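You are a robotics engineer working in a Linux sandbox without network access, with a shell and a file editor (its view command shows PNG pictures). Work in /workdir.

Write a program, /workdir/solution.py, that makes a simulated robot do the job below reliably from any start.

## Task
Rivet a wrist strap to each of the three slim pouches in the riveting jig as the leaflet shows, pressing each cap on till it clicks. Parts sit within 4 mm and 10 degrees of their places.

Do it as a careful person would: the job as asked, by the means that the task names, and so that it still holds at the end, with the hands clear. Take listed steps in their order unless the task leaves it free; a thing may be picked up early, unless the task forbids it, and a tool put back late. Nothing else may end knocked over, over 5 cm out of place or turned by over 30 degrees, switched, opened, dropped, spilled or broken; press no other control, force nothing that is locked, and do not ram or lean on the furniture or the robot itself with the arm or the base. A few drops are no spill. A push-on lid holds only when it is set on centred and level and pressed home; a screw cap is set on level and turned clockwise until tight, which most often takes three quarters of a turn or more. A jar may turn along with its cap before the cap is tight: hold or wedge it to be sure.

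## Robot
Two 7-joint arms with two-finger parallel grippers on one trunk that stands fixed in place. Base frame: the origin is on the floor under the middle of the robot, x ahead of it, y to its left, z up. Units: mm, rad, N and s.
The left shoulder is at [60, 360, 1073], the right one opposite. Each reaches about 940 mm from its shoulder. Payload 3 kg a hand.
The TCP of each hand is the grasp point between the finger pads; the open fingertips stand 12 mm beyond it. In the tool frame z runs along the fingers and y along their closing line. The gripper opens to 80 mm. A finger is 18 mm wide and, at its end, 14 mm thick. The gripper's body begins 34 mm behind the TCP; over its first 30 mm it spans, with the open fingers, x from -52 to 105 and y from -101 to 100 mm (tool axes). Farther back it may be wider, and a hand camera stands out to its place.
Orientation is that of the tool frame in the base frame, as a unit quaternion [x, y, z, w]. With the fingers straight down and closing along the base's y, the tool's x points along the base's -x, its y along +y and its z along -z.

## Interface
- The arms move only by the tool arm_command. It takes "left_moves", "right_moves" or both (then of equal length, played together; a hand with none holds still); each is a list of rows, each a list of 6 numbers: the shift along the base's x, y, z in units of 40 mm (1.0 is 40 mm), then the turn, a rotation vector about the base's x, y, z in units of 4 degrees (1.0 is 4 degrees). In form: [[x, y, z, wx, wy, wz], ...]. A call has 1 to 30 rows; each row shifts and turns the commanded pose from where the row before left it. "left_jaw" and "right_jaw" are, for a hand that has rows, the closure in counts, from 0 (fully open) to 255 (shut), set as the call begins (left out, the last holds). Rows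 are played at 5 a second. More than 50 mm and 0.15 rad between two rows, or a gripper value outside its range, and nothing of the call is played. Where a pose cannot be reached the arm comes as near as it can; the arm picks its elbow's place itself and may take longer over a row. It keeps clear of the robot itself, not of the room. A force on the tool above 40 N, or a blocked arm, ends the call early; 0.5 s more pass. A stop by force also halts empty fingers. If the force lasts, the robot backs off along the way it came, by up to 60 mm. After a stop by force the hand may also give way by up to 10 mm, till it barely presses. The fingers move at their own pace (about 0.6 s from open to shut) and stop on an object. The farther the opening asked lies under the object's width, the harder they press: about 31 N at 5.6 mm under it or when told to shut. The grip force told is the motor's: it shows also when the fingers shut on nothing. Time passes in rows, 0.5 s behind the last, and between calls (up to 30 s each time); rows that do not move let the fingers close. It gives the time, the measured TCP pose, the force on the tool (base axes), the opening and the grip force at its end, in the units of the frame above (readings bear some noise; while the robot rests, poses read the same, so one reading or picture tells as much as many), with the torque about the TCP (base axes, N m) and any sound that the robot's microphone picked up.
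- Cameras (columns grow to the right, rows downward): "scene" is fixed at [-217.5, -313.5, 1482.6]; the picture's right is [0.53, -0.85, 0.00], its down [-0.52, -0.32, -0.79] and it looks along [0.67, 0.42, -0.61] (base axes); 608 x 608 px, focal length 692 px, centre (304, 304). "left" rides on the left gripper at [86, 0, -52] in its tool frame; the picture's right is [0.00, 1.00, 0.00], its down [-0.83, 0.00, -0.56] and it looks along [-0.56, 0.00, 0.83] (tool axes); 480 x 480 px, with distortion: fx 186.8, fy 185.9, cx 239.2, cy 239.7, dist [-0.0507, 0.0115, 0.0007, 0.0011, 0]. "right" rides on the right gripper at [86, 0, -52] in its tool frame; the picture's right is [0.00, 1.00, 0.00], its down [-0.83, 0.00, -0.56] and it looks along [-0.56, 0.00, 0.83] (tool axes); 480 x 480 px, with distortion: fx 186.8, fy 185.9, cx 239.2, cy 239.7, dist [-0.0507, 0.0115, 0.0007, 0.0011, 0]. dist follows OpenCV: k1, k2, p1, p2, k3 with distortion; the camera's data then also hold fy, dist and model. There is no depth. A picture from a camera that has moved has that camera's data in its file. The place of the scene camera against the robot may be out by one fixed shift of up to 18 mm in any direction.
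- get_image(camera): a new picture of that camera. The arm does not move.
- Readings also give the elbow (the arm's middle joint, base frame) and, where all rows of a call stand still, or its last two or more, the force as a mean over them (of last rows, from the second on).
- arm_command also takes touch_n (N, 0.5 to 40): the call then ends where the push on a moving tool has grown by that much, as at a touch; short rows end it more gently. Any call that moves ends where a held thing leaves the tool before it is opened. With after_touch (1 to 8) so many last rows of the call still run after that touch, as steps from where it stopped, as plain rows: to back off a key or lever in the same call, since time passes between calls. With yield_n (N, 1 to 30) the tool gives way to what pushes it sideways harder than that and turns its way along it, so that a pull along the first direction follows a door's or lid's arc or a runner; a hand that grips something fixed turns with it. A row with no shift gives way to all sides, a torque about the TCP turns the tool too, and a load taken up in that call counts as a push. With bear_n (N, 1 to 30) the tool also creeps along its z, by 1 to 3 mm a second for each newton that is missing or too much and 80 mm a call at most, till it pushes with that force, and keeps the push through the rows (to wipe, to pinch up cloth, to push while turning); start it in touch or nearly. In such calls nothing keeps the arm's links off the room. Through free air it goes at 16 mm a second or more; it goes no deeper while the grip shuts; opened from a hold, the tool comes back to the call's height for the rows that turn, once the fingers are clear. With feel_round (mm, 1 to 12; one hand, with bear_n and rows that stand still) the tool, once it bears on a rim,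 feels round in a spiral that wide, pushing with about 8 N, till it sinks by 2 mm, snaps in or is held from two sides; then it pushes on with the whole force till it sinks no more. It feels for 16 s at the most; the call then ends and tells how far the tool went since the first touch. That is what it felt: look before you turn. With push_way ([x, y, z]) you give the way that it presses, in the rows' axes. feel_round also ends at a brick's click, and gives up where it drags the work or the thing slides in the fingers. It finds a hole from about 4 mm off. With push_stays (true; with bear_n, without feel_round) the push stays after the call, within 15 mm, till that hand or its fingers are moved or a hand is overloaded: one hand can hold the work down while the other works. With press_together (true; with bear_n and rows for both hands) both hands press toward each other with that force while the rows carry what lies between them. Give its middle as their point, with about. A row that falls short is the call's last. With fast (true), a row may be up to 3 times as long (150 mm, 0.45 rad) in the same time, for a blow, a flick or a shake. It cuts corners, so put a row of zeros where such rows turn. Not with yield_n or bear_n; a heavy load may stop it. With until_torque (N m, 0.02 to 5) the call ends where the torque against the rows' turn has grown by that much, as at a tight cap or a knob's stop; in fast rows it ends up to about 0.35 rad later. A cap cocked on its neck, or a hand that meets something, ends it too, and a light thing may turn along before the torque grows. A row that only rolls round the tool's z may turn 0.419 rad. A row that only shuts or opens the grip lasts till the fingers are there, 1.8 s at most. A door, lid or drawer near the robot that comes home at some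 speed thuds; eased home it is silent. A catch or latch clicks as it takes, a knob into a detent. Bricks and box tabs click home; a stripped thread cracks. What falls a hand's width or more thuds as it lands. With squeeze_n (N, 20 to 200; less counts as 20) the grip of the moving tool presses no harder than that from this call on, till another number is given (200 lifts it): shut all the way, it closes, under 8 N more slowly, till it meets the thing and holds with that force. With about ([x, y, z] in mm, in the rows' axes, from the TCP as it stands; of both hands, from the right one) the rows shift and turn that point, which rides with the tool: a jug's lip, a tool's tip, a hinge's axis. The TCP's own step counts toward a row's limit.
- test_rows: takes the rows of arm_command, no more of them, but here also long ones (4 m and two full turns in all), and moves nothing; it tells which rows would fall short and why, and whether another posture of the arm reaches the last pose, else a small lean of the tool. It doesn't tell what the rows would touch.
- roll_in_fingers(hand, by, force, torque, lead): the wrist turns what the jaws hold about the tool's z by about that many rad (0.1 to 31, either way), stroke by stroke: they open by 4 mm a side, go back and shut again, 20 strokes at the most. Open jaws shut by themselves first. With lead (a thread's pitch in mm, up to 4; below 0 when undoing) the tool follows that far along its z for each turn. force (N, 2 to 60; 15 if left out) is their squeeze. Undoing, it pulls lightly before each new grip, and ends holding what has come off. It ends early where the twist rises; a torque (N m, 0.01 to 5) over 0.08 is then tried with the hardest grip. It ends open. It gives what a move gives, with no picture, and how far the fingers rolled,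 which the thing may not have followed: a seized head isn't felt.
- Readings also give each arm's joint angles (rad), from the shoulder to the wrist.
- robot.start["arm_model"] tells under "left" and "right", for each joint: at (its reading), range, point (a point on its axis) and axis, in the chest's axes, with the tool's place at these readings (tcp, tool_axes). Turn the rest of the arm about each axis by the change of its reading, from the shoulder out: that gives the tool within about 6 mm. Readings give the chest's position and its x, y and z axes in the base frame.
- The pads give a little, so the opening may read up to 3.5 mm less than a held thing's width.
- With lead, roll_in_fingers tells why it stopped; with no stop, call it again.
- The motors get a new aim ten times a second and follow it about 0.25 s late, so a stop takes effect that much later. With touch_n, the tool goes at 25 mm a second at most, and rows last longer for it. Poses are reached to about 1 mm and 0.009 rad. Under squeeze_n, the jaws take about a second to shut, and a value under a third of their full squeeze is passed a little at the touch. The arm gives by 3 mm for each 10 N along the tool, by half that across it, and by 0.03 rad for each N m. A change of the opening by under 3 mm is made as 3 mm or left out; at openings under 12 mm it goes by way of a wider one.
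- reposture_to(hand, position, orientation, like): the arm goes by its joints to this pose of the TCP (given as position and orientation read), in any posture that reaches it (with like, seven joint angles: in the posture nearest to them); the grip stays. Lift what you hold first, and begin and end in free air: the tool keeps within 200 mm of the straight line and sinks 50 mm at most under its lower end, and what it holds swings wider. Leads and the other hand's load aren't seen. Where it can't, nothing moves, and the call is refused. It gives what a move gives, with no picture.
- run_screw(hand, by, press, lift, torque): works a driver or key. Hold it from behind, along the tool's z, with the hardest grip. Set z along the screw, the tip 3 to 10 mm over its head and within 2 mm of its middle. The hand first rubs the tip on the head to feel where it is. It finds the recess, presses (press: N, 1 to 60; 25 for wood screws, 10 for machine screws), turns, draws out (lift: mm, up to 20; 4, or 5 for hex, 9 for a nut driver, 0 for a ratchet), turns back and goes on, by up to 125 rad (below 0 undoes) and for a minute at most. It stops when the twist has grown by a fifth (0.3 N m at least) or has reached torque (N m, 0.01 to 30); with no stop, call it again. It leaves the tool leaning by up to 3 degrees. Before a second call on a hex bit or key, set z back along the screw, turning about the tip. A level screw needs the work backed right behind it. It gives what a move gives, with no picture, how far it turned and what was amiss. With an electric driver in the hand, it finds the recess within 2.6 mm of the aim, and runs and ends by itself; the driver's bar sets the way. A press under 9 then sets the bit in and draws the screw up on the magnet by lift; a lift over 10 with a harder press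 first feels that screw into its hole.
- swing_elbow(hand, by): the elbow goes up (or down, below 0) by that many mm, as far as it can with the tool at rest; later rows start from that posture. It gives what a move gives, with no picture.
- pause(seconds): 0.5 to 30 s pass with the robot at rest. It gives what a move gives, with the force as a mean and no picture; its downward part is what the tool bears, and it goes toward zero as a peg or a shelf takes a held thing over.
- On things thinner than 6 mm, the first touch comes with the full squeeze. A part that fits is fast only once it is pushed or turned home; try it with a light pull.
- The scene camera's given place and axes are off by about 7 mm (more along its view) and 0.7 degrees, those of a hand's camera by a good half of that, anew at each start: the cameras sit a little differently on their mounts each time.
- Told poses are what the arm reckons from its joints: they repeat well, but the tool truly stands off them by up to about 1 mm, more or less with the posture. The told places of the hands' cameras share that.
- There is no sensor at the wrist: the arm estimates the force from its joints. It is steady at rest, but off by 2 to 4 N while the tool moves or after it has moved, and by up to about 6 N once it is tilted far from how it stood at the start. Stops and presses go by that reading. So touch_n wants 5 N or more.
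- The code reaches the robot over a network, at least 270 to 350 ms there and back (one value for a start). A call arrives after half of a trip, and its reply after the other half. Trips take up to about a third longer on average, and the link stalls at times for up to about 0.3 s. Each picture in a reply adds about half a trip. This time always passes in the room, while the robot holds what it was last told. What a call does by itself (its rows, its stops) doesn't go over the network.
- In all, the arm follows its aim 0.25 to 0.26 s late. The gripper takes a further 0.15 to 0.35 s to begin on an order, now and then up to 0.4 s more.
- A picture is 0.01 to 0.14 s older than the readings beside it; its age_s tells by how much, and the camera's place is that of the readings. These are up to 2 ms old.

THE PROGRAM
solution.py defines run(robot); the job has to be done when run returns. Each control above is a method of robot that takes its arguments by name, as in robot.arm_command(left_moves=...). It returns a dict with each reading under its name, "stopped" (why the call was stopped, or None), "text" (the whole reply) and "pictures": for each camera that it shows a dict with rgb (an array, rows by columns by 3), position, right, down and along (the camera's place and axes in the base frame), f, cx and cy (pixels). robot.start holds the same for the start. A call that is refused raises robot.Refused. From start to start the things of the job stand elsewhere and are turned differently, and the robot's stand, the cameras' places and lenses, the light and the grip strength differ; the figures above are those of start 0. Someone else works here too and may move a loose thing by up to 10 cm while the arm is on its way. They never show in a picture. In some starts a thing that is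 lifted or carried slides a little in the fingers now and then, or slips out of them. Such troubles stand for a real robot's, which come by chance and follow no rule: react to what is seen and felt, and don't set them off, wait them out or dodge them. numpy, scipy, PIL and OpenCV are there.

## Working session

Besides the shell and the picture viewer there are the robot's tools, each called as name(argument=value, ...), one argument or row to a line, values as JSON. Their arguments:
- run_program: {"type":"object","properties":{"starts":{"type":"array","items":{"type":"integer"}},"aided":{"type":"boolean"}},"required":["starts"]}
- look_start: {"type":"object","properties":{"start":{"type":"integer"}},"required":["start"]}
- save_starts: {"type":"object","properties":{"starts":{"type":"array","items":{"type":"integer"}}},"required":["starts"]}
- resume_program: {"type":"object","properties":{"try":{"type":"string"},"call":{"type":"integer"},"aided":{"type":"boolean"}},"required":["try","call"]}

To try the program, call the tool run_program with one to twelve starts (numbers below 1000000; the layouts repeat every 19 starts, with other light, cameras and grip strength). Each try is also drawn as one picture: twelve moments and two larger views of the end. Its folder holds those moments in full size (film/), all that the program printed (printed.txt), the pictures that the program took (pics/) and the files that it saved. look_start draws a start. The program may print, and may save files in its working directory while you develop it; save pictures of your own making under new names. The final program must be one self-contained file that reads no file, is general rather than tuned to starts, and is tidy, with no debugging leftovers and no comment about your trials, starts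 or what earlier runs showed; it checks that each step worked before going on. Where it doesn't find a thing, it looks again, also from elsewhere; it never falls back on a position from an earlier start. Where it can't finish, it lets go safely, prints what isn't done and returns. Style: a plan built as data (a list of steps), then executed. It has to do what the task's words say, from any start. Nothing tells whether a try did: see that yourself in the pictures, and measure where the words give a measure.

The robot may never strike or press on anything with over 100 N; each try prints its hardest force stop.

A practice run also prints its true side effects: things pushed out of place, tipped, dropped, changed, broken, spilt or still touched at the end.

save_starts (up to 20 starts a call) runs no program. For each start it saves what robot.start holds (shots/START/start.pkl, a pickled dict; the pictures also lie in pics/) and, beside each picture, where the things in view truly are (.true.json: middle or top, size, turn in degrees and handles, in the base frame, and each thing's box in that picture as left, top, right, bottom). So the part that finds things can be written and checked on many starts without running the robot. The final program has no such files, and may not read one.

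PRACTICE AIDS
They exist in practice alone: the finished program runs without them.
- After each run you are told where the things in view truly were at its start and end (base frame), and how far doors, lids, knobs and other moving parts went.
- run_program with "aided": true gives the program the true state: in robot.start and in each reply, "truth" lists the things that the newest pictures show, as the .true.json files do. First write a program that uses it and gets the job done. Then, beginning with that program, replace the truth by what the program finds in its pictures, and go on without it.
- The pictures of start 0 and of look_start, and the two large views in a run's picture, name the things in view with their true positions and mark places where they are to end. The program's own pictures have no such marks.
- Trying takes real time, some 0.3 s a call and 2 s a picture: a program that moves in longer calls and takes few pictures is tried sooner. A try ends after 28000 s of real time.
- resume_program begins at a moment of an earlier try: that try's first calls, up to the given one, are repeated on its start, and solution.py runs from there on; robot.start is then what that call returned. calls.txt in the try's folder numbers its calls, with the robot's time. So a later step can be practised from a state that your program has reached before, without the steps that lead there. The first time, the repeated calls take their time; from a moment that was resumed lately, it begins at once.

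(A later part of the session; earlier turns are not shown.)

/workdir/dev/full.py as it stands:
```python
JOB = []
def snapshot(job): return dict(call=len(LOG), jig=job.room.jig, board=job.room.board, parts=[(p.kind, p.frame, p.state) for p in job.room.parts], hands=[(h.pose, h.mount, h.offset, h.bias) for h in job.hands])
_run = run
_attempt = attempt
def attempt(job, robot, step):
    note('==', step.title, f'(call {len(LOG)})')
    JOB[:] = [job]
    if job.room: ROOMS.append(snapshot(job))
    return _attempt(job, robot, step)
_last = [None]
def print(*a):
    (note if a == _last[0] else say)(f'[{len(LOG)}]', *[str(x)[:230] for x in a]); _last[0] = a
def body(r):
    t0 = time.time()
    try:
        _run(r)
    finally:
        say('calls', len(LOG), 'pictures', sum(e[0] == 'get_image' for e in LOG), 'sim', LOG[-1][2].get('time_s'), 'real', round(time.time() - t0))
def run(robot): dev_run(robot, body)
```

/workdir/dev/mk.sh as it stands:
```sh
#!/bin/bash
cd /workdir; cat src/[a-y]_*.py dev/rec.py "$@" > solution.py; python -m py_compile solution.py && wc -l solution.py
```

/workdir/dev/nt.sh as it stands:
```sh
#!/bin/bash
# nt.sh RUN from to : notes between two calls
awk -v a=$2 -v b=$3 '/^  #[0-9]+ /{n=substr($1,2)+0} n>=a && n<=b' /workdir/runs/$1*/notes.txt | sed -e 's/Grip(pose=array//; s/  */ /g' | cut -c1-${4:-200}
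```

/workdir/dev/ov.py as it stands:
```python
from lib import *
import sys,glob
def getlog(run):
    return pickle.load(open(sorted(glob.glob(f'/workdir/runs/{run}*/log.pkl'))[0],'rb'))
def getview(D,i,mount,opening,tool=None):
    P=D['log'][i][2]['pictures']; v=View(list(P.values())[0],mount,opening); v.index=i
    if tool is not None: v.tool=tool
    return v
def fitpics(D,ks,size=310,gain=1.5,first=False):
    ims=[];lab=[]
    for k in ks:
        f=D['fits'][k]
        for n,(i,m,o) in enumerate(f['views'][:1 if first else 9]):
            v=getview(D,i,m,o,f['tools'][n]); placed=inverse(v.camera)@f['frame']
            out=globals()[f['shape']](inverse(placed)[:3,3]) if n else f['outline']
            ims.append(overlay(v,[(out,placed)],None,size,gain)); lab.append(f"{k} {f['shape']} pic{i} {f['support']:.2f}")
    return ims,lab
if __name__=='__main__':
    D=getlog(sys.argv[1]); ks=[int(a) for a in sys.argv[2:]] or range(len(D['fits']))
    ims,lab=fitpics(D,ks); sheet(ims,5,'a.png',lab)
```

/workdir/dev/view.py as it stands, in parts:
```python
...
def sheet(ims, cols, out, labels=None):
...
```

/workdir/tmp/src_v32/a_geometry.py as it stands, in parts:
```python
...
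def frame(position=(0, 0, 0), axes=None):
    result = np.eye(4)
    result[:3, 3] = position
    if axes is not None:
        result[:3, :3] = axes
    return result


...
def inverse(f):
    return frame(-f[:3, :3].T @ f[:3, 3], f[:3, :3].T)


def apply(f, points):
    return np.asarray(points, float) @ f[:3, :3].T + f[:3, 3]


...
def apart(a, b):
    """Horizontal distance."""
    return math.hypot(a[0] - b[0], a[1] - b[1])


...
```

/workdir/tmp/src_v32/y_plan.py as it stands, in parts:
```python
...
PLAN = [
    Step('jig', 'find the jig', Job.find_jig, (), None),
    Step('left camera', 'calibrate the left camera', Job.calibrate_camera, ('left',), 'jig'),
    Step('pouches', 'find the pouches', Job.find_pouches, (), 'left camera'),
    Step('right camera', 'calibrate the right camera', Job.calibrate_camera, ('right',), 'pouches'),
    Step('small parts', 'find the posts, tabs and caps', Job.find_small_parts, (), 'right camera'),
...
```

View /workdir/tmp/a.png

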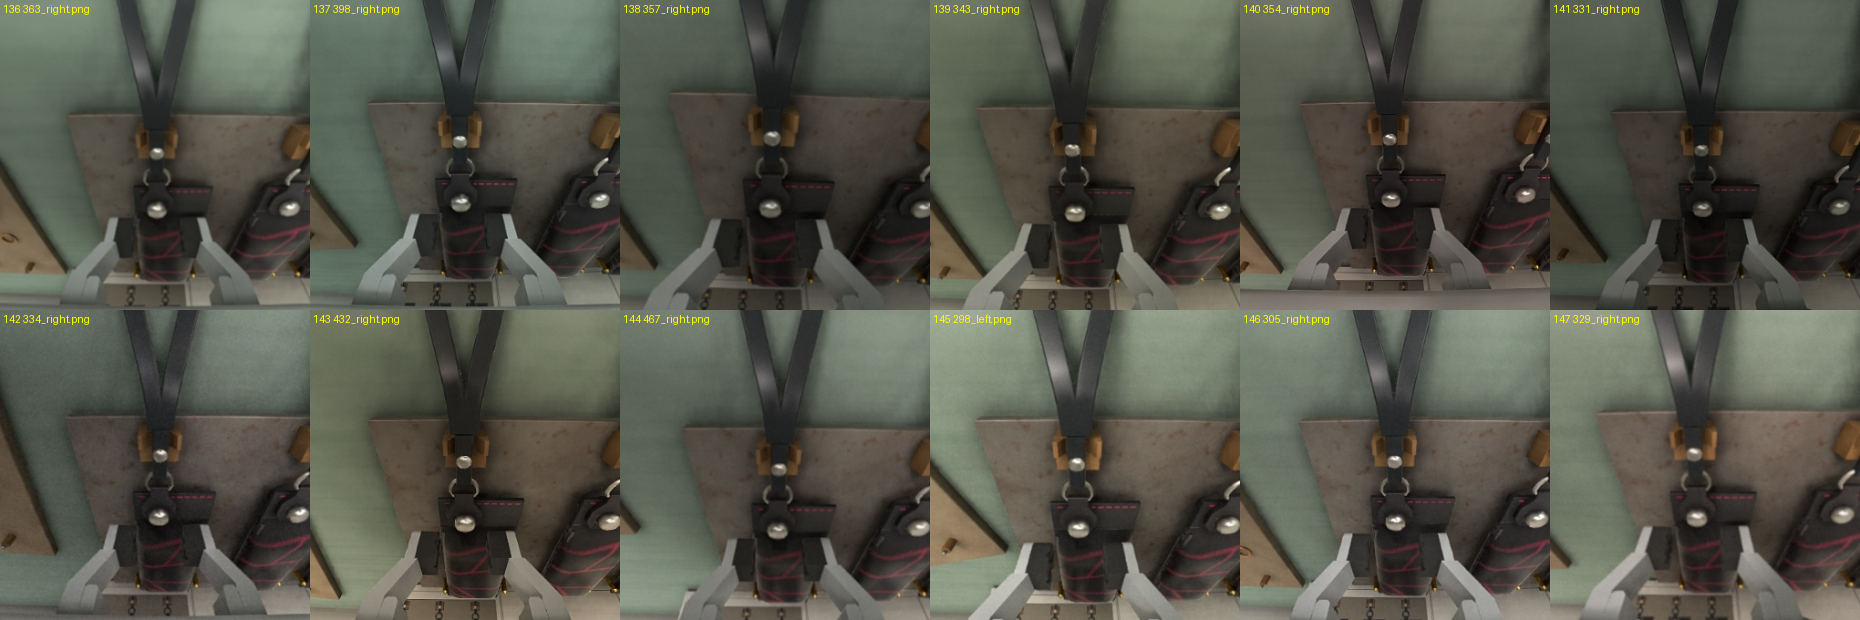

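```bash
cd /workdir && cat > dev/pouches.py <<'E'
# development only: the plan up to the pouches
PLAN[11:] = []
LIMIT = 420
E
dev/mk.sh dev/full.py dev/pouches.py
```

```text
2169 solution.py
```

run_program(
  starts=[137,140,143,144],
  aided=true,
)

```text
start 137: the program ran to its end; ended at 357 s after 179 calls; force stops 0; side effects: none; picture: runs/040_start137/film.png
truly, at the start (base frame, mm): rivet post middle [381.0, -365.0, 747.0], turned 15.0 degrees; slim pouch middle [427.0, 288.0, 751.0], turned 172.0 degrees; short strap tab middle [375.0, -200.0, 763.0], turned -175.0 degrees; rivet post middle [443.0, -122.0, 747.0], turned -104.0 degrees; slim pouch middle [589.0, 402.0, 751.0], turned 171.0 degrees; short strap tab middle [379.0, -250.0, 763.0], turned -175.0 degrees; rivet post middle [543.0, -179.0, 744.0], turned 109.0 degrees; slim pouch middle [354.0, 504.0, 751.0], turned 176.0 degrees; short strap tab middle [384.0, -300.0, 763.0], turned -175.0 degrees; rivet cap middle [493.0, -189.0, 763.0], turned -85.0 degrees; rivet cap middle [497.0, -239.0, 763.0], turned -85.0 degrees; rivet cap middle [502.0, -289.0, 763.0], turned -85.0 degrees; strap leaflet middle [635.0, 65.0, 888.0], turned -90.0 degrees; riveting jig middle [465.0, 65.0, 754.0], turned -90.0 degrees; rivet board middle [435.0, -245.0, 751.0], turned -85.0 degrees; short wrist strap middle [295.0, -308.0, 751.0]
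truly, at the end (base frame, mm): rivet post middle [420.0, 65.0, 764.0], turned 14.0 degrees; slim pouch middle [483.0, 170.0, 761.0], turned 180.0 degrees; short strap tab middle [375.0, -200.0, 763.0], turned -175.0 degrees; slim pouch middle [482.0, 75.0, 761.0], turned 180.0 degrees; short strap tab middle [379.0, -250.0, 763.0], turned -175.0 degrees; rivet post middle [420.0, -30.0, 764.0], turned 75.0 degrees; slim pouch middle [483.0, -20.0, 761.0], turned 180.0 degrees; short strap tab middle [384.0, -300.0, 763.0], turned -175.0 degrees; rivet cap middle [493.0, -189.0, 763.0], turned -85.0 degrees; rivet cap middle [497.0, -239.0, 763.0], turned -85.0 degrees; rivet cap middle [502.0, -289.0, 763.0], turned -85.0 degrees; riveting jig middle [465.0, 65.0, 754.0], turned -90.0 degrees; strap leaflet middle [635.0, 65.0, 888.0], turned -90.0 degrees; rivet board middle [435.0, -245.0, 751.0], turned -85.0 degrees; short wrist strap middle [286.0, -208.0, 751.0]; short wrist strap middle [290.0, -258.0, 751.0]
[180] All three straps are riveted.
calls 180 pictures 49 sim None real 437

start 140: the program ran to its end; ended at 283 s after 151 calls; force stops 0; side effects: none; picture: runs/040_start140/film.png
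truly, at the start (base frame, mm): rivet post middle [592.0, -141.0, 747.0], turned 173.0 degrees; slim pouch middle [504.0, 277.0, 751.0], turned -175.0 degrees; short strap tab middle [491.0, -219.0, 763.0], turned 178.0 degrees; rivet post middle [533.0, -121.0, 747.0], turned 120.0 degrees; slim pouch middle [427.0, 499.0, 751.0], turned 111.0 degrees; short strap tab middle [489.0, -269.0, 763.0], turned 178.0 degrees; rivet post middle [572.0, -245.0, 756.0], turned -145.0 degrees; slim pouch middle [640.0, 518.0, 751.0], turned 151.0 degrees; short strap tab middle [487.0, -319.0, 763.0], turned 178.0 degrees; rivet cap middle [609.0, -223.0, 763.0], turned -92.0 degrees; rivet cap middle [607.0, -273.0, 763.0], turned -92.0 degrees; rivet cap middle [606.0, -323.0, 763.0], turned -92.0 degrees; strap leaflet middle [685.0, 65.0, 888.0], turned -90.0 degrees; riveting jig middle [515.0, 65.0, 754.0], turned -90.0 degrees; rivet board middle [545.0, -271.0, 751.0], turned -92.0 degrees; short wrist strap middle [398.0, -316.0, 751.0]
truly, at the end (base frame, mm): rivet post middle [470.0, -30.0, 764.0], turned 171.0 degrees; slim pouch middle [533.0, 170.0, 761.0], turned 180.0 degrees; short strap tab middle [491.0, -219.0, 763.0], turned 178.0 degrees; slim pouch middle [533.0, -20.0, 761.0], turned 180.0 degrees; short strap tab middle [489.0, -269.0, 763.0], turned 178.0 degrees; rivet post middle [470.0, 65.0, 764.0], turned -137.0 degrees; slim pouch middle [533.0, 75.0, 761.0], turned 180.0 degrees; short strap tab middle [487.0, -319.0, 763.0], turned 178.0 degrees; rivet cap middle [609.0, -223.0, 763.0], turned -92.0 degrees; rivet cap middle [607.0, -273.0, 763.0], turned -92.0 degrees; rivet cap middle [606.0, -323.0, 763.0], turned -92.0 degrees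; riveting jig middle [515.0, 65.0, 754.0], turned -90.0 degrees; strap leaflet middle [685.0, 65.0, 888.0], turned -90.0 degrees; short wrist strap middle [401.0, -216.0, 751.0]; rivet board middle [545.0, -271.0, 751.0], turned -92.0 degrees; short wrist strap middle [400.0, -266.0, 751.0]
[152] All three straps are riveted.
calls 152 pictures 42 sim None real 372

start 143: the program ran to its end; ended at 316 s after 151 calls; force stops 0; side effects: none; picture: runs/040_start143/film.png
truly, at the start (base frame, mm): rivet post middle [417.0, -228.0, 747.0], turned 27.0 degrees; slim pouch middle [489.0, 389.0, 751.0], turned -4.0 degrees; short strap tab middle [571.0, -119.0, 763.0], turned 168.0 degrees; rivet post middle [550.0, -16.0, 747.0], turned 148.0 degrees; slim pouch middle [477.0, 511.0, 751.0], turned -167.0 degrees; short strap tab middle [560.0, -168.0, 763.0], turned 168.0 degrees; rivet post middle [712.0, -163.0, 756.0], turned -92.0 degrees; slim pouch middle [679.0, 549.0, 751.0], turned 69.0 degrees; short strap tab middle [549.0, -217.0, 763.0], turned 168.0 degrees; rivet cap middle [686.0, -144.0, 763.0], turned -102.0 degrees; rivet cap middle [676.0, -193.0, 763.0], turned -102.0 degrees; rivet cap middle [665.0, -242.0, 763.0], turned -102.0 degrees; short wrist strap middle [462.0, -198.0, 751.0]; strap leaflet middle [734.0, 165.0, 888.0], turned -90.0 degrees; rivet board middle [615.0, -180.0, 751.0], turned -102.0 degrees; short wrist strap middle [473.0, -149.0, 751.0]
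truly, at the end (base frame, mm): rivet post middle [520.0, 70.0, 764.0], turned 15.0 degrees; slim pouch middle [583.0, 270.0, 761.0], turned 180.0 degrees; short strap tab middle [571.0, -119.0, 763.0], turned 168.0 degrees; slim pouch middle [583.0, 175.0, 761.0], turned 180.0 degrees; short strap tab middle [560.0, -168.0, 763.0], turned 168.0 degrees; rivet post middle [520.0, 165.0, 764.0], turned -69.0 degrees; slim pouch middle [583.0, 80.0, 761.0], turned 180.0 degrees; short strap tab middle [549.0, -217.0, 763.0], turned 168.0 degrees; rivet cap middle [686.0, -144.0, 763.0], turned -102.0 degrees; rivet cap middle [676.0, -193.0, 763.0], turned -102.0 degrees; rivet cap middle [665.0, -242.0, 763.0], turned -102.0 degrees; riveting jig middle [565.0, 165.0, 754.0], turned -90.0 degrees; strap leaflet middle [734.0, 165.0, 888.0], turned -90.0 degrees; short wrist strap middle [483.0, -100.0, 751.0]; short wrist strap middle [473.0, -149.0, 751.0]; rivet board middle [615.0, -180.0, 751.0], turned -102.0 degrees
[152] All three straps are riveted.
calls 152 pictures 44 sim None real 404

start 144: the program ran to its end; ended at 502 s after 255 calls; force stops 0; side effects: none; picture: runs/040_start144/film.png
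truly, at the start (base frame, mm): rivet post middle [453.0, -121.0, 756.0], turned 152.0 degrees; slim pouch middle [481.0, 342.0, 751.0], turned -167.0 degrees; short strap tab middle [362.0, -158.0, 763.0], turned -174.0 degrees; rivet post middle [530.0, -150.0, 744.0], turned 115.0 degrees; slim pouch middle [641.0, 444.0, 751.0], turned -174.0 degrees; short strap tab middle [367.0, -208.0, 763.0], turned -174.0 degrees; rivet post middle [582.0, -78.0, 747.0], turned -61.0 degrees; slim pouch middle [577.0, 576.0, 751.0], turned 52.0 degrees; short strap tab middle [372.0, -257.0, 763.0], turned -174.0 degrees; rivet cap middle [480.0, -146.0, 763.0], turned -84.0 degrees; rivet cap middle [485.0, -196.0, 763.0], turned -84.0 degrees; rivet cap middle [490.0, -246.0, 763.0], turned -84.0 degrees; strap leaflet middle [684.0, 115.0, 888.0], turned -90.0 degrees; riveting jig middle [515.0, 115.0, 754.0], turned -90.0 degrees; rivet board middle [423.0, -202.0, 751.0], turned -84.0 degrees; short wrist strap middle [285.0, -266.0, 744.0]
truly, at the end (base frame, mm): slim pouch middle [533.0, 220.0, 761.0], turned 180.0 degrees; short strap tab middle [362.0, -158.0, 763.0], turned -174.0 degrees; rivet post middle [470.0, 20.0, 764.0], turned -108.0 degrees; slim pouch middle [533.0, 30.0, 761.0], turned 180.0 degrees; short strap tab middle [367.0, -208.0, 763.0], turned -174.0 degrees; rivet post middle [470.0, 115.0, 764.0], turned -99.0 degrees; slim pouch middle [533.0, 125.0, 761.0], turned 180.0 degrees; short strap tab middle [372.0, -257.0, 763.0], turned -174.0 degrees; rivet cap middle [480.0, -146.0, 763.0], turned -84.0 degrees; rivet cap middle [485.0, -196.0, 763.0], turned -84.0 degrees; rivet cap middle [490.0, -246.0, 763.0], turned -84.0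 degrees; riveting jig middle [515.0, 115.0, 754.0], turned -90.0 degrees; strap leaflet middle [692.0, 113.0, 888.0], turned -90.0 degrees; rivet board middle [423.0, -202.0, 751.0], turned -84.0 degrees; short wrist strap middle [275.0, -167.0, 744.0]; short wrist strap middle [280.0, -216.0, 744.0]
[58] set a post into the left anvil: the post slipped out of the fingers
[105] set a post into the right anvil: the post slipped out of the fingers
[180] lay a pouch over the middle post: the pouch does not sit in the fingers as it should
[256] All three straps are riveted.
calls 256 pictures 72 sim None real 668
```

```bash
cd /workdir && dev/nt.sh 040_start144 150 256 150 | grep -v "^ fit.*post_shape" | grep -E "stopped|^(examined|grip|==|\[|glance|slide|sweep)" | cut -c1-170 | head -50; cd dev; python - <<'E'
from ov import *
D=getlog('040_start144'); last=None
for i,(name,a,r) in enumerate(e[:3] for e in D['log']):
    for t in r.get('truth') or []:
        if 'leaflet' in t['name'] and t['centre']!=last:
            last=t['centre']; print(i,t['centre'],t.get('yaw'))
E
for s in 137 140 143; do echo "== $s"; awk '{printf "%s", ($4=="get_image")?"["$1"]":"."} END{print ""}' /workdir/runs/039_start$s/calls.txt | cut -c1-420; done
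```

```text
 #150 t=274.1 l [474.6, 19.5, 775.3] F [-0.6, 0.3, 0.4] w 3.2 {'touch_n': 5} stopped in row 6 (left hand): the force on the tool changed by as much as
 #153 t=278.7 l [474.5, 20.5, 773.0] F [-1.0, 0.1, 0.7] w 3.2 {'touch_n': 5} stopped in row 7 (left hand): the force on the tool changed by as much as
== lay a pouch over the left post (call 157)
grip pouch [422.44 317.39 739.54] left ([473.54, 340.48, 754.54, 13.05, 0. ]), opening=68, width=46.5, grade=0)
 #167 t=305.7 l [524.0, 219.5, 765.5] F [-2.9, 1.6, 1.4] w 45.7 {'touch_n': 5} stopped in row 15 (left hand): the force on the tool changed by as much
== lay a pouch over the middle post (call 171)
grip pouch [606.46 632.22 739.54] left ([ 581.63, 581.93, 754.54, -127.54, 0. ]), opening=68, width=46.5, grade=0)
[180] lay a pouch over the middle post: the pouch does not sit in the fingers as it should
== lay a pouch over the middle post (call 180)
 #183 t=344.2 l [506.2, 325.5, 754.2] F [-1.0, -1.6, 0.6] w 45.5 {'touch_n': 6} stopped in row 21 (left hand): the force on the tool changed by as muc
examined pouch [512.9 325.34 739.54] -> [571.73 337.52 740.84] -180 1 0.509448852973058
grip pouch [571.73 337.52 739.54] left ([ 516.77, 326.37, 754.54, -179.79, 0. ]), opening=68, width=46.5, grade=0)
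[200] lay a pouch over the middle post: the pouch does not sit in the fingers as it should
== lay a pouch over the middle post (call 200)
 #203 t=395.8 l [504.8, 324.7, 754.3] F [-1.6, 0.8, 1.0] w 45.5 {'touch_n': 6} stopped in row 21 (left hand): the force on the tool changed by as much
examined pouch [512.89 325.34 739.54] -> [459.96 313. 751. ] 0 18 0.4313520466848618
examined pouch [492.5 325.31 739.54] -> [554.77 336.33 740.19] -180 1 0.859090911004637
grip pouch [554.77 336.33 739.54] left ([ 499.83, 325.08, 754.54, -179.68, 0. ]), opening=68, width=46.5, grade=0)
 #233 t=461.2 l [525.1, 124.2, 765.1] F [-0.8, 0.1, 2.4] w 45.5 {'touch_n': 5} stopped in row 16 (left hand): the force on the tool changed by as much
== lay a pouch over the right post (call 237)
grip pouch [579.67 426.03 739.54] left ([633.14, 442.95, 754.54, 6.3 , 0. ]), opening=68, width=46.5, grade=0)
 #252 t=498.1 l [524.9, 29.5, 765.2] F [0.0, 0.9, 2.7] w 45.5 {'touch_n': 5} stopped in row 16 (left hand): the force on the tool changed by as much a
[256] All three straps are riveted.
0 [684.0, 115.0, 888.0] -90.0
177 [689.0, 114.0, 888.0] -90.0
178 [692.0, 113.0, 888.0] -90.0
== 137
...[4].[6].[8]..[11].[13].[15].[17].[19].[21].[23]..[26].[28].[30].[32].[34].[36]..[39].[41]..[44].[46].[48]..[51]..[54].[56].[58].[60].[62].[64]..[67].[69].[71]....[76].....[82].[84]....[89].....[95]..[98].............[112].[114].[116].[118].........[128].[130].[132].[134]....[139].....[145]..[148].....[154].....[160].[162].......[170].................................................[220].[222].[224].....[230].....[
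== 140
...[4].[6].[8]..[11].[13].[15].[17].[19].[21].[23].[25].[27]..[30].[32].[34].[36].[38].[40].[42].[44].[46]....[51].....[57].[59]....[64].....[70].[72]........[81].[83].[85].[87]....[92].....[98]..[101].....[107].....[113].[115]......[122].................................................[172].[174].[176].....[182].....[188].[190].....[196].....[202]..[205].....[211].....[217].[219].....[225].....[231].[233].....[239].
== 143
...[4].[6].[8]..[11].[13].[15].[17].[19].[21].[23].[25].[27]..[30].[32]..[35]..[38].[40]..[43].[45].[47]..[50]....[55].................................[89].............................[119]..[122].....[128].....[134].[136]....[141].....[147]..[150].......[158].....[164].[166].....[172].....[178]....[183].......[191]........................................[232].[234].[236].....[242]...........[254].[256].....[262]....
```

```bash
cd /workdir && dev/nt.sh 040_start144 170 200 175 | grep -v "fit.*pouch_shape\|fit.*flap_shape" | cut -c1-175; cat src/e_room.py
```

```text
 #171 t=314.5 l [582.2, 580.9, 791.9] F [-0.5, 0.7, 0.8] w 69.7 {'left_jaw': 38} 
 fit91 either pics [172] at [606.01 632.25 739.54] yaw -127.0 lean 0.0 moved [-0.45 0.03 0. ] support 0.65
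 #173 t=317.9 l [582.4, 581.0, 754.6] F [0.9, 0.5, -0.4] w 69.7 {'touch_n': 8} 
 #174 t=320.8 l [582.5, 581.0, 754.9] F [0.6, 0.3, -0.5] w 45.5 {'left_jaw': 128} 
 #175 t=322.3 l [582.2, 581.4, 795.6] F [-0.3, -0.1, 0.6] w 45.5 
 #176 t=325.8 l [496.6, 354.5, 794.3] F [-2.5, 1.7, 0.1] w 45.5 
 #177 t=328.9 l [537.4, 143.3, 794.3] F [0.8, 1.4, -1.3] w 45.5 
 #178 t=330.6 l [542.1, 126.3, 793.7] F [-4.4, 2.8, 1.9] w 45.5 {'touch_n': 10} 
 fit92 post_shape pics [179] at [470.05 114.77 756.34] yaw 0.1 lean 0.0 moved [ 0.38 -0.85 -0. ] support 0.68
 fit93 <lambda> pics [179] at [484.19 117.65 778.39] yaw 0.6 lean 0.3 moved [-3.15 2.29 0.31] support 0.20
[180] lay a pouch over the middle post: the pouch does not sit in the fingers as it should
== lay a pouch over the middle post (call 180)
 #180 t=335.1 l [540.2, 144.5, 794.0] F [-3.3, -0.3, -0.6] w 45.5 {'touch_n': 10} 
 #181 t=338.0 l [504.3, 324.7, 794.6] F [-2.5, -0.3, 0.1] w 45.5 
 #182 t=339.1 l [505.4, 325.9, 780.3] F [-3.6, -1.8, 2.2] w 45.5 
 #183 t=344.2 l [506.2, 325.5, 754.2] F [-1.0, -1.6, 0.6] w 45.5 {'touch_n': 6} stopped in row 21 (left hand): the force on the tool changed by as much as was asked; the comma
 #184 t=346.1 l [505.1, 325.9, 754.2] F [-0.7, -2.1, 0.2] w 69.5 {'left_jaw': 32} 
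 #185 t=347.9 l [505.1, 326.1, 778.8] F [-1.8, -1.7, -0.3] w 69.5 
 #186 t=349.2 l [529.6, 324.6, 838.5] F [-0.7, 1.3, -0.4] w 30.4 {'left_jaw': 159} 
 #188 t=353.1 l [512.8, 342.1, 838.0] F [-0.5, -0.6, 0.2] w 30.4 {'left_jaw': 159} 
 fit94 either pics [187, 189] at [458.45 314.72 739.7 ] yaw 0.2 lean 1.2 moved [-0.68 0.52 0.16] support 0.38
 fit95 either pics [187, 189] at [458.25 314.71 739.7 ] yaw 0.0 lean 1.2 moved [-0.2 -0.01 -0. ] support 0.26
 fit96 either pics [187, 189] at [571.62 337.41 740.96] yaw -179.6 lean 0.9 moved [-1.04 0.93 1.42] support 0.55
 fit97 either pics [187, 189] at [571.67 337.43 740.96] yaw -179.9 lean 0.9 moved [ 0.05 0.02 -0. ] support 0.50
 fit98 either pics [187, 189] at [458.71 336.39 761.91] yaw 0.2 lean 178.8 moved [-0.36 0.29 0.36] support 0.39
 fit99 either pics [187, 189] at [458.7 336.37 761.91] yaw 0.2 lean 178.8 moved [-0.01 -0.02 -0. ] support 0.30
 fit100 either pics [187, 189] at [586.74 314.89 763.51] yaw -179.9 lean 179.8 moved [-0.99 0.31 1.97] support 0.51
 fit101 either pics [187, 189] at [586.9 314.79 763.51] yaw -179.6 lean 179.8 moved [ 0.16 -0.1 -0. ] support 0.46
 fit102 either pics [187, 189] at [571.74 337.44 740.84] yaw -179.5 lean 0.9 moved [-2.93 0.01 3.33] support 0.53
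 fit103 either pics [187, 189] at [571.73 337.52 740.84] yaw -179.8 lean 0.9 moved [-0. 0.08 0. ] support 0.51
 fit104 either pics [187, 189] at [463.33 325.22 724. ] yaw 1.1 lean 30.4 moved [ 1.22 2.1 -0.46] support 0.45
 fit105 either pics [187, 189] at [463.37 325.21 724. ] yaw 1.1 lean 30.4 moved [ 0.03 -0. -0. ] support 0.36
 fit106 either pics [187, 189] at [566.52 334.5 746.53] yaw -179.9 lean 18.1 moved [-0.16 0.95 1.07] support 0.45
 fit107 either pics [187, 189] at [566.47 334.37 746.57] yaw -179.8 lean 18.1 moved [-0.05 -0.13 0.04] support 0.42
 fit108 either pics [187, 189] at [462.05 313.54 747.85] yaw 0.3 lean 13.5 moved [-0.08 0.94 -2.1 ] support 0.41
 fit109 either pics [187, 189] at [462.08 313.48 747.86] yaw 0.3 lean 13.5 moved [ 0.03 -0.06 0.01] support 0.33
 fit110 either pics [187, 189] at [575.83 344.99 735.41] yaw -179.6 lean 28.7 moved [-1.32 0.91 3.45] support 0.42
 fit111 either pics [187, 189] at [575.82 344.96 735.39] yaw -179.5 lean 28.7 moved [-0.01 -0.03 -0.02] support 0.29
 fit112 either pics [187, 189] at [571.69 337.41 740.94] yaw -179.6 lean 0.9 moved [-3.04 -0.11 3.55] support 0.54
 fit113 either pics [187, 189] at [571.71 337.46 740.94] yaw -179.8 lean 0.9 moved [0.03 0.05 0. ] support 0.49
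 fit114 either pics [187, 189] at [460.54 340.72 765.09] yaw 0.3 lean 163.2 moved [1.49 0.02 1.96] support 0.38
 fit115 either pics [187, 189] at [460.54 340.67 765.11] yaw 0.3 lean 163.2 moved [-0.01 -0.05 0.02] support 0.31
 fit116 either pics [187, 189] at [585.44 310.69 759.61] yaw 178.6 lean 167.5 moved [-2.3 0.72 2.48] support 0.44
 fit117 either pics [187, 189] at [585.49 310.65 759.6 ] yaw 178.9 lean 167.5 moved [ 0.05 -0.04 -0.01] support 0.41
 fit118 either pics [187, 189] at [458.53 335.5 762.7 ] yaw 0.2 lean 175.7 moved [-0.55 3.83 1.08] support 0.40
 fit119 either pics [187, 189] at [458.49 335.56 762.7 ] yaw 0.2 lean 175.7 moved [-0.04 0.06 0. ] support 0.29
 fit120 either pics [187, 189] at [583.87 322.19 776.81] yaw -179.0 lean 157.5 moved [0.66 0.2 0.19] support 0.46
 fit121 either pics [187, 189] at [583.92 322.2 776.81] yaw -179.0 lean 157.5 moved [0.04 0. 0. ] support 0.40
 fit122 either pics [187, 189] at [571.69 337.41 740.94] yaw -179.6 lean 0.9 moved [-3.04 -0.11 3.55] support 0.54
 fit123 either pics [187, 189] at [571.71 337.46 740.94] yaw -179.8 lean 0.9 moved [0.03 0.05 0. ] support 0.49
examined pouch [512.9 325.34 739.54] -> [571.73 337.52 740.84] -180 1 0.509448852973058
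grip pouch [571.73 337.52 739.54] left ([ 516.77, 326.37, 754.54, -179.79, 0. ]), opening=68, width=46.5, grade=0)
 #190 t=364.5 l [515.7, 329.5, 798.7] F [-0.9, 0.3, 1.4] w 68.6 {'left_jaw': 38} 
 #191 t=366.6 l [515.9, 327.2, 790.7] F [-2.8, 1.1, 1.9] w 68.6 {'left_jaw': 38} 
 fit124 either pics [192] at [575.49 337.07 739.54] yaw -179.6 lean 0.0 moved [ 3.76 -0.45 0. ] support 0.46
 #193 t=370.0 l [521.2, 326.1, 755.6] F [1.4, 1.7, 0.7] w 68.6 {'touch_n': 8} 
 #194 t=372.7 l [521.1, 326.0, 755.6] F [1.5, 1.7, 0.4] w 45.7 {'left_jaw': 128} 
 #195 t=374.2 l [520.7, 326.1, 795.4] F [-1.2, -1.0, -0.1] w 45.7 
 #196 t=377.7 l [496.0, 225.9, 795.7] F [-0.6, 1.6, -0.1] w 45.7 
 #197 t=380.7 l [534.7, 143.6, 794.4] F [-1.6, 1.2, -1.0] w 45.7 
 #198 t=382.4 l [541.3, 126.4, 794.7] F [-1.2, -1.0, 1.2] w 45.7 {'touch_n': 10} 
 fit125 post_shape pics [199] at [469.53 115.64 756.34] yaw 0.1 lean 0.0 moved [-0.14 0.03 -0. ] support 0.27
 fit126 <lambda> pics [199] at [488.13 116.64 777.72] yaw -0.5 lean 0.4 moved [ 1.46 1.52 -0.45] support 0.30
[200] lay a pouch over the middle post: the pouch does not sit in the fingers as it should
== lay a pouch over the middle post (call 200)
 #200 t=386.7 l [538.1, 144.2, 795.5] F [-0.9, 0.3, -0.9] w 45.5 {'touch_n': 10} 


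# ---------------------------------------------------------------- keeping clear
# A solid is a list of boxes; a box is the frame at its middle and its half sizes.

def box(low, high, base=np.eye(4)):
    low, high = np.array(low, float), np.array(high, float)
    return base @ frame((low + high) / 2), np.abs(high - low) / 2


def placed(base, solid):
    return [(base @ middle, half) for middle, half in solid]


def bottom(solid):
    return min(middle[2, 3] - np.abs(middle[2, :3]) @ half for middle, half in solid)


def round_box(radius, low, high):
    """An upright cylinder, as the four boxes that make up an octagon."""
    return [box((-radius, -0.415 * radius, low), (radius, 0.415 * radius, high), level(0, 0, 0, yaw)) for yaw in (0, 45, 90, 135)]


LEAFLET = frame((112, 0, 0), turn(0, 21.3, 0))
LEAFLET_HALF = 210.0
TALL_THINGS = [
    box((-1, -LEAFLET_HALF, 0), (4, LEAFLET_HALF, 320), LEAFLET),
    box((0, -120, 0), (130, 120, 320), LEAFLET),
    box((233, -2000, -500), (900, 2000, 2000)),
    box((187, -2000, -500), (900, -485, 2000)),
]
TABLE = [box((TABLE_TOP[0][0], TABLE_TOP[1][0], -50), (TABLE_TOP[0][1], TABLE_TOP[1][1], 0))]
JIG_SOLID = [box((-PLATE[0], -PLATE[1], 0), PLATE), box((112, -LEAFLET_HALF, 0), (233, LEAFLET_HALF, 4))] + [
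    part for y in ANVIL_YS for part in (
        box((ANVIL_X - 10, y - 10, 0), (ANVIL_X + 10, y + 10, ANVIL_TOP)), box((-101, y - 12, 0), (-82, y + 12, 28)),
        box((75, y - 25, 0), (81, y - 19, 28)), box((75, y + 42, 0), (81, y + 48, 28)))]
BOARD_SOLID = [box((-BOARD[0], -BOARD[1], 0), BOARD)] + [
    part for y in BOARD_ROWS for part in (
        box((CAP_X - 4, y - 4, 0), (CAP_X + 4, y + 4, CAP_Z + 3)), box((-96, y - 8, 0), (TAB_X - 3, y + 8, TAB_Z)),
        box((-6, y - 9, 0), (12, y + 9, BOARD[2] + 2)))]
SOLIDS = {
    'post': [box((-6, -6, 0), (6, 6, POST_HEAD)), box((-2, -2, 0), (2, 2, POST_LENGTH))],
    'pouch': [box((x, POUCH_LOW[1], POUCH_HIGH[2] - top), (end, POUCH_HIGH[1], top))
              for x, end, top in ((25, POUCH_HIGH[0], POUCH_HIGH[2]), (POUCH_LOW[0], 14, FLAP_TOP), (14, 25, 17))],
    'tab': [box((-14, -11, 0), (11, 11, TAB_THICK)), box((-55, -9, 0), (-14, 9, 5)), box((-100, -10, -14), (-55, 10, 5)),
            box((-125, -18, -21), (-100, 18, -10)), box((-164, -18, -21), (-125, 18, -20))],
    'cap': [box((-6.6, -6.6, 0), (6.6, 6.6, 7))],
}
FLAT_BOXES = {'post': 0, 'pouch': 3, 'tab': 1, 'cap': 0}
HAND_SOLID = [
    box((-20, -103, -107), (20, 103, -34)), box((-32, -32, -112), (32, 32, -88)),
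    box((-52, -17, -81), (-20, 17, -44)),
    box((77, -13, -83), (112, 13, -48)), box((20, -6, -101), (80, 6, -70)),
    box((-31, -93, -153), (31, -30, -110)), box((-7, 30, -128), (7, 104, -106)),
] + round_box(45, -300, -110)
SIDESTEPS = ((0, 0), (15, 0), (35, 0), (0, 25), (0, 50), (5, 75), (0, 100))
FINGER_STEPS = ((9, 0, 14.3, -6, FINGERTIP), (10.5, 7, 21, -18, -6), (10.5, 10, 30, -36, -18))
WRIST_BACK, WRIST_OFFSET, WRIST_HALF = 207.0, 88.0, (58.0, 135.0, 58.0)


def finger_solid(opening):
    return [box((-x, side * (opening / 2 + inner), top), (x, side * (opening / 2 + outer), tip))
            for x, inner, outer, top, tip in FINGER_STEPS for side in (1, -1)]


def hand_solid(opening):
    return HAND_SOLID + finger_solid(opening)


def wrist_frame(hand, tool):
    """Where the forearm ends; y runs along the axis of the joint there."""
    flange = apply(tool, (0, 0, -WRIST_BACK))
    axis = unit(np.cross(tool[:3, 2], (hand.shoulder - flange) * (1, 1, 0)))
    inward = np.cross(axis, tool[:3, 2])
    return frame(flange + WRIST_OFFSET * inward, np.c_[inward, axis, tool[:3, 2]])


def is_flipping(pose):
    """Whether the fingers are nearly level, as for tipping a pouch over."""
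    return pose[4] < -50


def reach_margin(hand, pose):
    """How much the elbow and the wrist have to spare in this pose; below zero it is out of reach.
    Nearly level fingers cannot point away from the shoulder."""
    arm = wrist_frame(hand, tool_frame(pose))[:3, 3] - hand.shoulder
    length, twist = np.linalg.norm(arm), (pose[3] - heading(arm)) * hand.side
    sideways = 3 * (abs(twist) - 55) if is_flipping(pose) else math.inf
    return min(length - 215, 695 - length, 3 * (twist + 200), 3 * (110 - twist), sideways)


def separation(frames, halves, solid):
    """For each of a stack of solids a lower bound on its distance from another solid."""
    others, sizes = np.array([middle for middle, _ in solid]), np.array([half for _, half in solid])
    axes = frames[:, :, None, :3, :3].swapaxes(-1, -2)
    cosines = axes @ others[:, :3, :3]
    offset = (axes @ (others[:, :3, 3] - frames[:, :, None, :3, 3])[..., None])[..., 0]
    a, b, spread = halves[:, None, :, None], sizes[:, None, :], np.abs(cosines)
    faces = np.maximum(np.abs(offset) - a[..., 0] - (spread * b).sum(-1),
                       np.abs((offset[..., None] * cosines).sum(-2)) - sizes - (spread * a).sum(-2))
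    one, two = [1, 2, 0], [2, 0, 1]
    edges = (np.abs(offset[..., two, None] * cosines[..., one, :] - offset[..., one, None] * cosines[..., two, :])
             - a[..., one, :] * spread[..., two, :] - a[..., two, :] * spread[..., one, :]
             - b[..., one] * spread[..., two] - b[..., two] * spread[..., one]) / np.sqrt(np.maximum(1 - spread ** 2, 1e-4))
    return np.maximum(faces.max(-1), np.where(spread < 0.999, edges, -np.inf).max((-1, -2))).min((1, 2))


def near(solid, point, distance):
    """The boxes of a solid that come within a horizontal distance of a point."""
    return [(middle, half) for middle, half in solid if apart(middle[:3, 3], point) - np.linalg.norm(half) < distance]


def distinct(way):
    return way[:1] + [b for a, b in zip(way, way[1:]) if np.linalg.norm(b - a) > 0.01]


class Part:
    """A loose thing as last seen. `state` is 'loose', 'held' or 'fitted'; `spent` lists the poses in which
    taking it or setting it down failed. A part that cannot be taken is `doubted`: it may be something else."""

    def __init__(self, kind, place):
        self.kind, self.frame, self.state = kind, place, 'loose'
        self.spent, self.doubted = [], False

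    @property
    def position(self):
        return self.frame[:3, 3]

    @property
    def solid(self):
        return placed(self.frame, SOLIDS[self.kind])


class Room:
    """What stands in the hands' way."""

    def __init__(self, jig):
        self.jig, self.board, self.parts = jig, None, []

    @property
    def table(self):
        return self.jig[2, 3]

    def anvil(self, station):
        return self.jig @ level(ANVIL_X, ANVIL_YS[station], ANVIL_TOP)

    def on_board(self, part):
        return self.board is not None and (np.abs(apply(inverse(self.board), part.position)[:2]) < BOARD[:2]).all()

    def solids(self, but=None):
        """What lies on the table, each with the number of its first boxes that a part can rest on."""
        solids = [(placed(self.jig, JIG_SOLID), 1)] + ([(placed(self.board, BOARD_SOLID), 1)] if self.board is not None else [])
        return solids + [(part.solid, FLAT_BOXES[part.kind]) for part in self.parts if part is not but and part.state != 'held']

    def things(self, but=None):
        return [piece for solid, _ in self.solids(but) for piece in solid]

    def fixtures(self):
        """The small things that rise from the floor."""
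        return [piece for solid, flat in self.solids() for piece in solid[flat:]]

    def floor(self, points, but=None):
        """Height of the table or of the flat thing on it under each point."""
        height = np.full(np.shape(points)[:-1], self.table)
        for middle, half in (piece for solid, flat in self.solids(but) for piece in solid[:flat]):
            over = (np.abs(apply(inverse(middle), points)[..., :2]) < half[:2]).all(-1)
            height = np.where(over, np.maximum(height, middle[2, 3] + half[2]), height)
        return height

    def floors_near(self, place):
        """A place, and beside it one on each other floor that is close by."""
        disc = place[:3, 3] + np.vstack([circle((0, 0, 0), radius, ANY, 24)[:, :3] for radius in (4, 8)])
        heights = self.floor(disc)
        return [place] + [level(*disc[heights == z, :2].mean(0), z) for z in np.unique(heights) if abs(z - place[2, 3]) > 3]

    def gaps(self, hand, poses, opening, load=(), but=None, only_tall=False):
        """For each pose the distance from the tall things, and from the table and what lies on it."""
        solid = hand_solid(opening) + list(load)
        tools = np.array([tool_frame(pose) for pose in poses])
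        frames = tools[:, None] @ np.array([middle for middle, _ in solid])
        frames = np.concatenate([frames, [[wrist_frame(hand, tool)] for tool in tools]], 1)
        halves = np.array([half for _, half in solid] + [WRIST_HALF])
        tall = separation(frames, halves, placed(self.jig, TALL_THINGS))
        if only_tall:
            return tall
        bottoms = frames[..., 2, 3] - (np.abs(frames[..., 2, :3]) * halves).sum(-1) - self.table
        low = bottoms.min(1) - LOW_THINGS_TOP
        close = low < 10
        if close.any():
            deep = bottoms.min(0) < LOW_THINGS_TOP + 10
            places = frames[close][:, deep, :3, 3].reshape(-1, 3)
            centre = places.mean(0)
            radius = max(apart(centre, place) for place in places) + np.linalg.norm(halves[deep], axis=1).max() + 10
            low[close] = separation(frames[close][:, deep], halves[deep], placed(self.jig, TABLE) + near(self.things(but), centre, radius))
        return tall, np.minimum(low, 10)

    def passes(self, hand, way, opening, load, but, needs):
        """Whether the hand keeps the needed gaps all along a way."""
        for a, b in zip(way, way[1:]):
            count = 2 + int(max(np.linalg.norm((b - a)[:3]) / 10, np.abs(b - a)[3:].max() / 4))
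            poses = np.linspace(a, b, count)
            tall, low = self.gaps(hand, poses, opening, load, but)
            if tall.min() < needs[0] or low.min() < needs[1] or min(reach_margin(hand, pose) for pose in poses) < needs[2]:
                return False
        return True

    def needs(self, hand, poses, opening, load, but):
        """The gaps to keep near these poses: the usual ones, or less where they leave no more."""
        tall, low = self.gaps(hand, poses, opening, load, but)
        return min(20, tall.min() - 1.5), min(3.5, low.min() - 0.5), min(-10, *(reach_margin(hand, pose) - 5 for pose in poses))

    def way_out(self, hand, pose, opening, load=(), but=None):
        """Poses that lead from a pose up to the height for crossing, from where the hand can draw back."""
        tall, low, reach = self.needs(hand, [pose], opening, load, but)
        outward = math.copysign(1, pose[1] - self.jig[1, 3])
        rise = self.table + LOW_THINGS_TOP + 6 - bottom(placed(tool_frame(pose), hand_solid(opening) + list(load)))
        rise = rise if rise > 2 else 0.0
        for squeeze, (back, aside), first in itertools.product((0, 3.5), SIDESTEPS, (rise, min(rise, 13))):
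            beside = pose + (-back, aside * outward, 0, 0, 0)
            way = [pose, raised(pose, first), raised(beside, first), raised(beside, rise)]
            drawn = np.r_[min(beside[0], self.jig[0, 3] + 20), way[-1][1:]]
            if self.passes(hand, [way[-1], drawn], opening, load, but, (tall - squeeze, low, -math.inf)) \
                    and self.passes(hand, way, opening, load, but, (tall - squeeze, low, reach)):
                return distinct(way)
        return None

    def allows(self, hand, pose, opening, load=(), but=None, tall=20, low=2.5):
        """Whether the hand can get to a pose with these gaps; the one below it may be 3 mm less."""
        if reach_margin(hand, pose) < 15:
            return False
        gaps = self.gaps(hand, [pose, raised(pose, 3)], opening, load, but)
        return gaps[0].min() >= tall and gaps[1][1] >= low and self.way_out(hand, pose, opening, load, but) is not None

    def route(self, hand, goal, opening, load=(), but=None):
        """Poses that lead from where the hand is to the goal, over the things and round the leaflet."""
        out, back = self.way_out(hand, hand.pose, opening, load, but), self.way_out(hand, goal, opening, load, but)
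        if out and back:
            needs = self.needs(hand, [out[0], out[-1], back[0], back[-1]], opening, load, but)
            if apart(out[0], goal) < 40 and self.passes(hand, [out[0], goal], opening, load, but, needs):
                return [goal]
            for lift, limit in itertools.product((0, 20, 60), (math.inf, 60, 20, -20, -60, -110)):
                ends = [np.r_[min(pose[0], self.jig[0, 3] + limit), raised(pose, lift)[1:]] for pose in (out[-1], back[-1])]
                for bend in ([], [np.r_[self.jig[0, 3] - 20, np.mean(ends, 0)[1:]]]):
                    way = [out[-1], ends[0], *bend, ends[1], back[-1]]
                    if self.passes(hand, way, opening, load, but, needs):
                        return distinct(out + way[1:-1] + back[::-1])[1:] or [goal]
        raise Trouble(f'no clear way for the {hand.name} arm')
```

```bash
cd /workdir/dev && python - <<'E'
from ov import *
D=getlog('040_start144')
for i in list(range(171,187))+list(range(193,206)):
    name,a,r=D['log'][i][:3]
    ts=[t for t in r.get('truth') or [] if 'pouch' in t['name']]
    p=np.array(r['left_position']); t=min(ts,key=lambda t:apart(t['centre'],p),default=None)
    if t: 
        T=frame(p,Rotation.from_quat(r['left_orientation']).as_matrix())
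        print(i,name[:3],apply(inverse(T),t['centre']).round(1),t['yaw'],t.get('tilt'))
E
python - <<'E'
from lib import *
import glob
from PIL import Image
ims=[];lab=[]
for s,calls in ((137,(148,154,170,220)),(140,(107,122,172)),(143,(178,191,232))):
    d=f'/workdir/runs/039_start{s}'
    looks=[int(l.split()[0]) for l in open(d+'/calls.txt') if 'get_image' in l]
    ps=[p for p in sorted(glob.glob(d+'/pics/*.png')) if not p.split('/')[-1].startswith('000')]
    print(s,len(looks),len(ps))
    for c in calls:
        p=ps[looks.index(c)]; im=np.array(Image.open(p).convert('RGB')).astype(float)
        im=np.clip(im*1.5,0,255).astype(np.uint8)
        ims.append(cv2.resize(im[110:370,110:370],(370,370),interpolation=cv2.INTER_CUBIC)); lab.append(f'{s} {c}')
sheet(ims,5,'a.png',lab)
E
```

```text
171 arm [-6.9 -0.9 40.9] 52.0 0
137 78 78
140 64 64
143 65 65Traceback (most recent call last):
  File "<stdin>", line 6, in <module>
KeyError: 'left_position'
```

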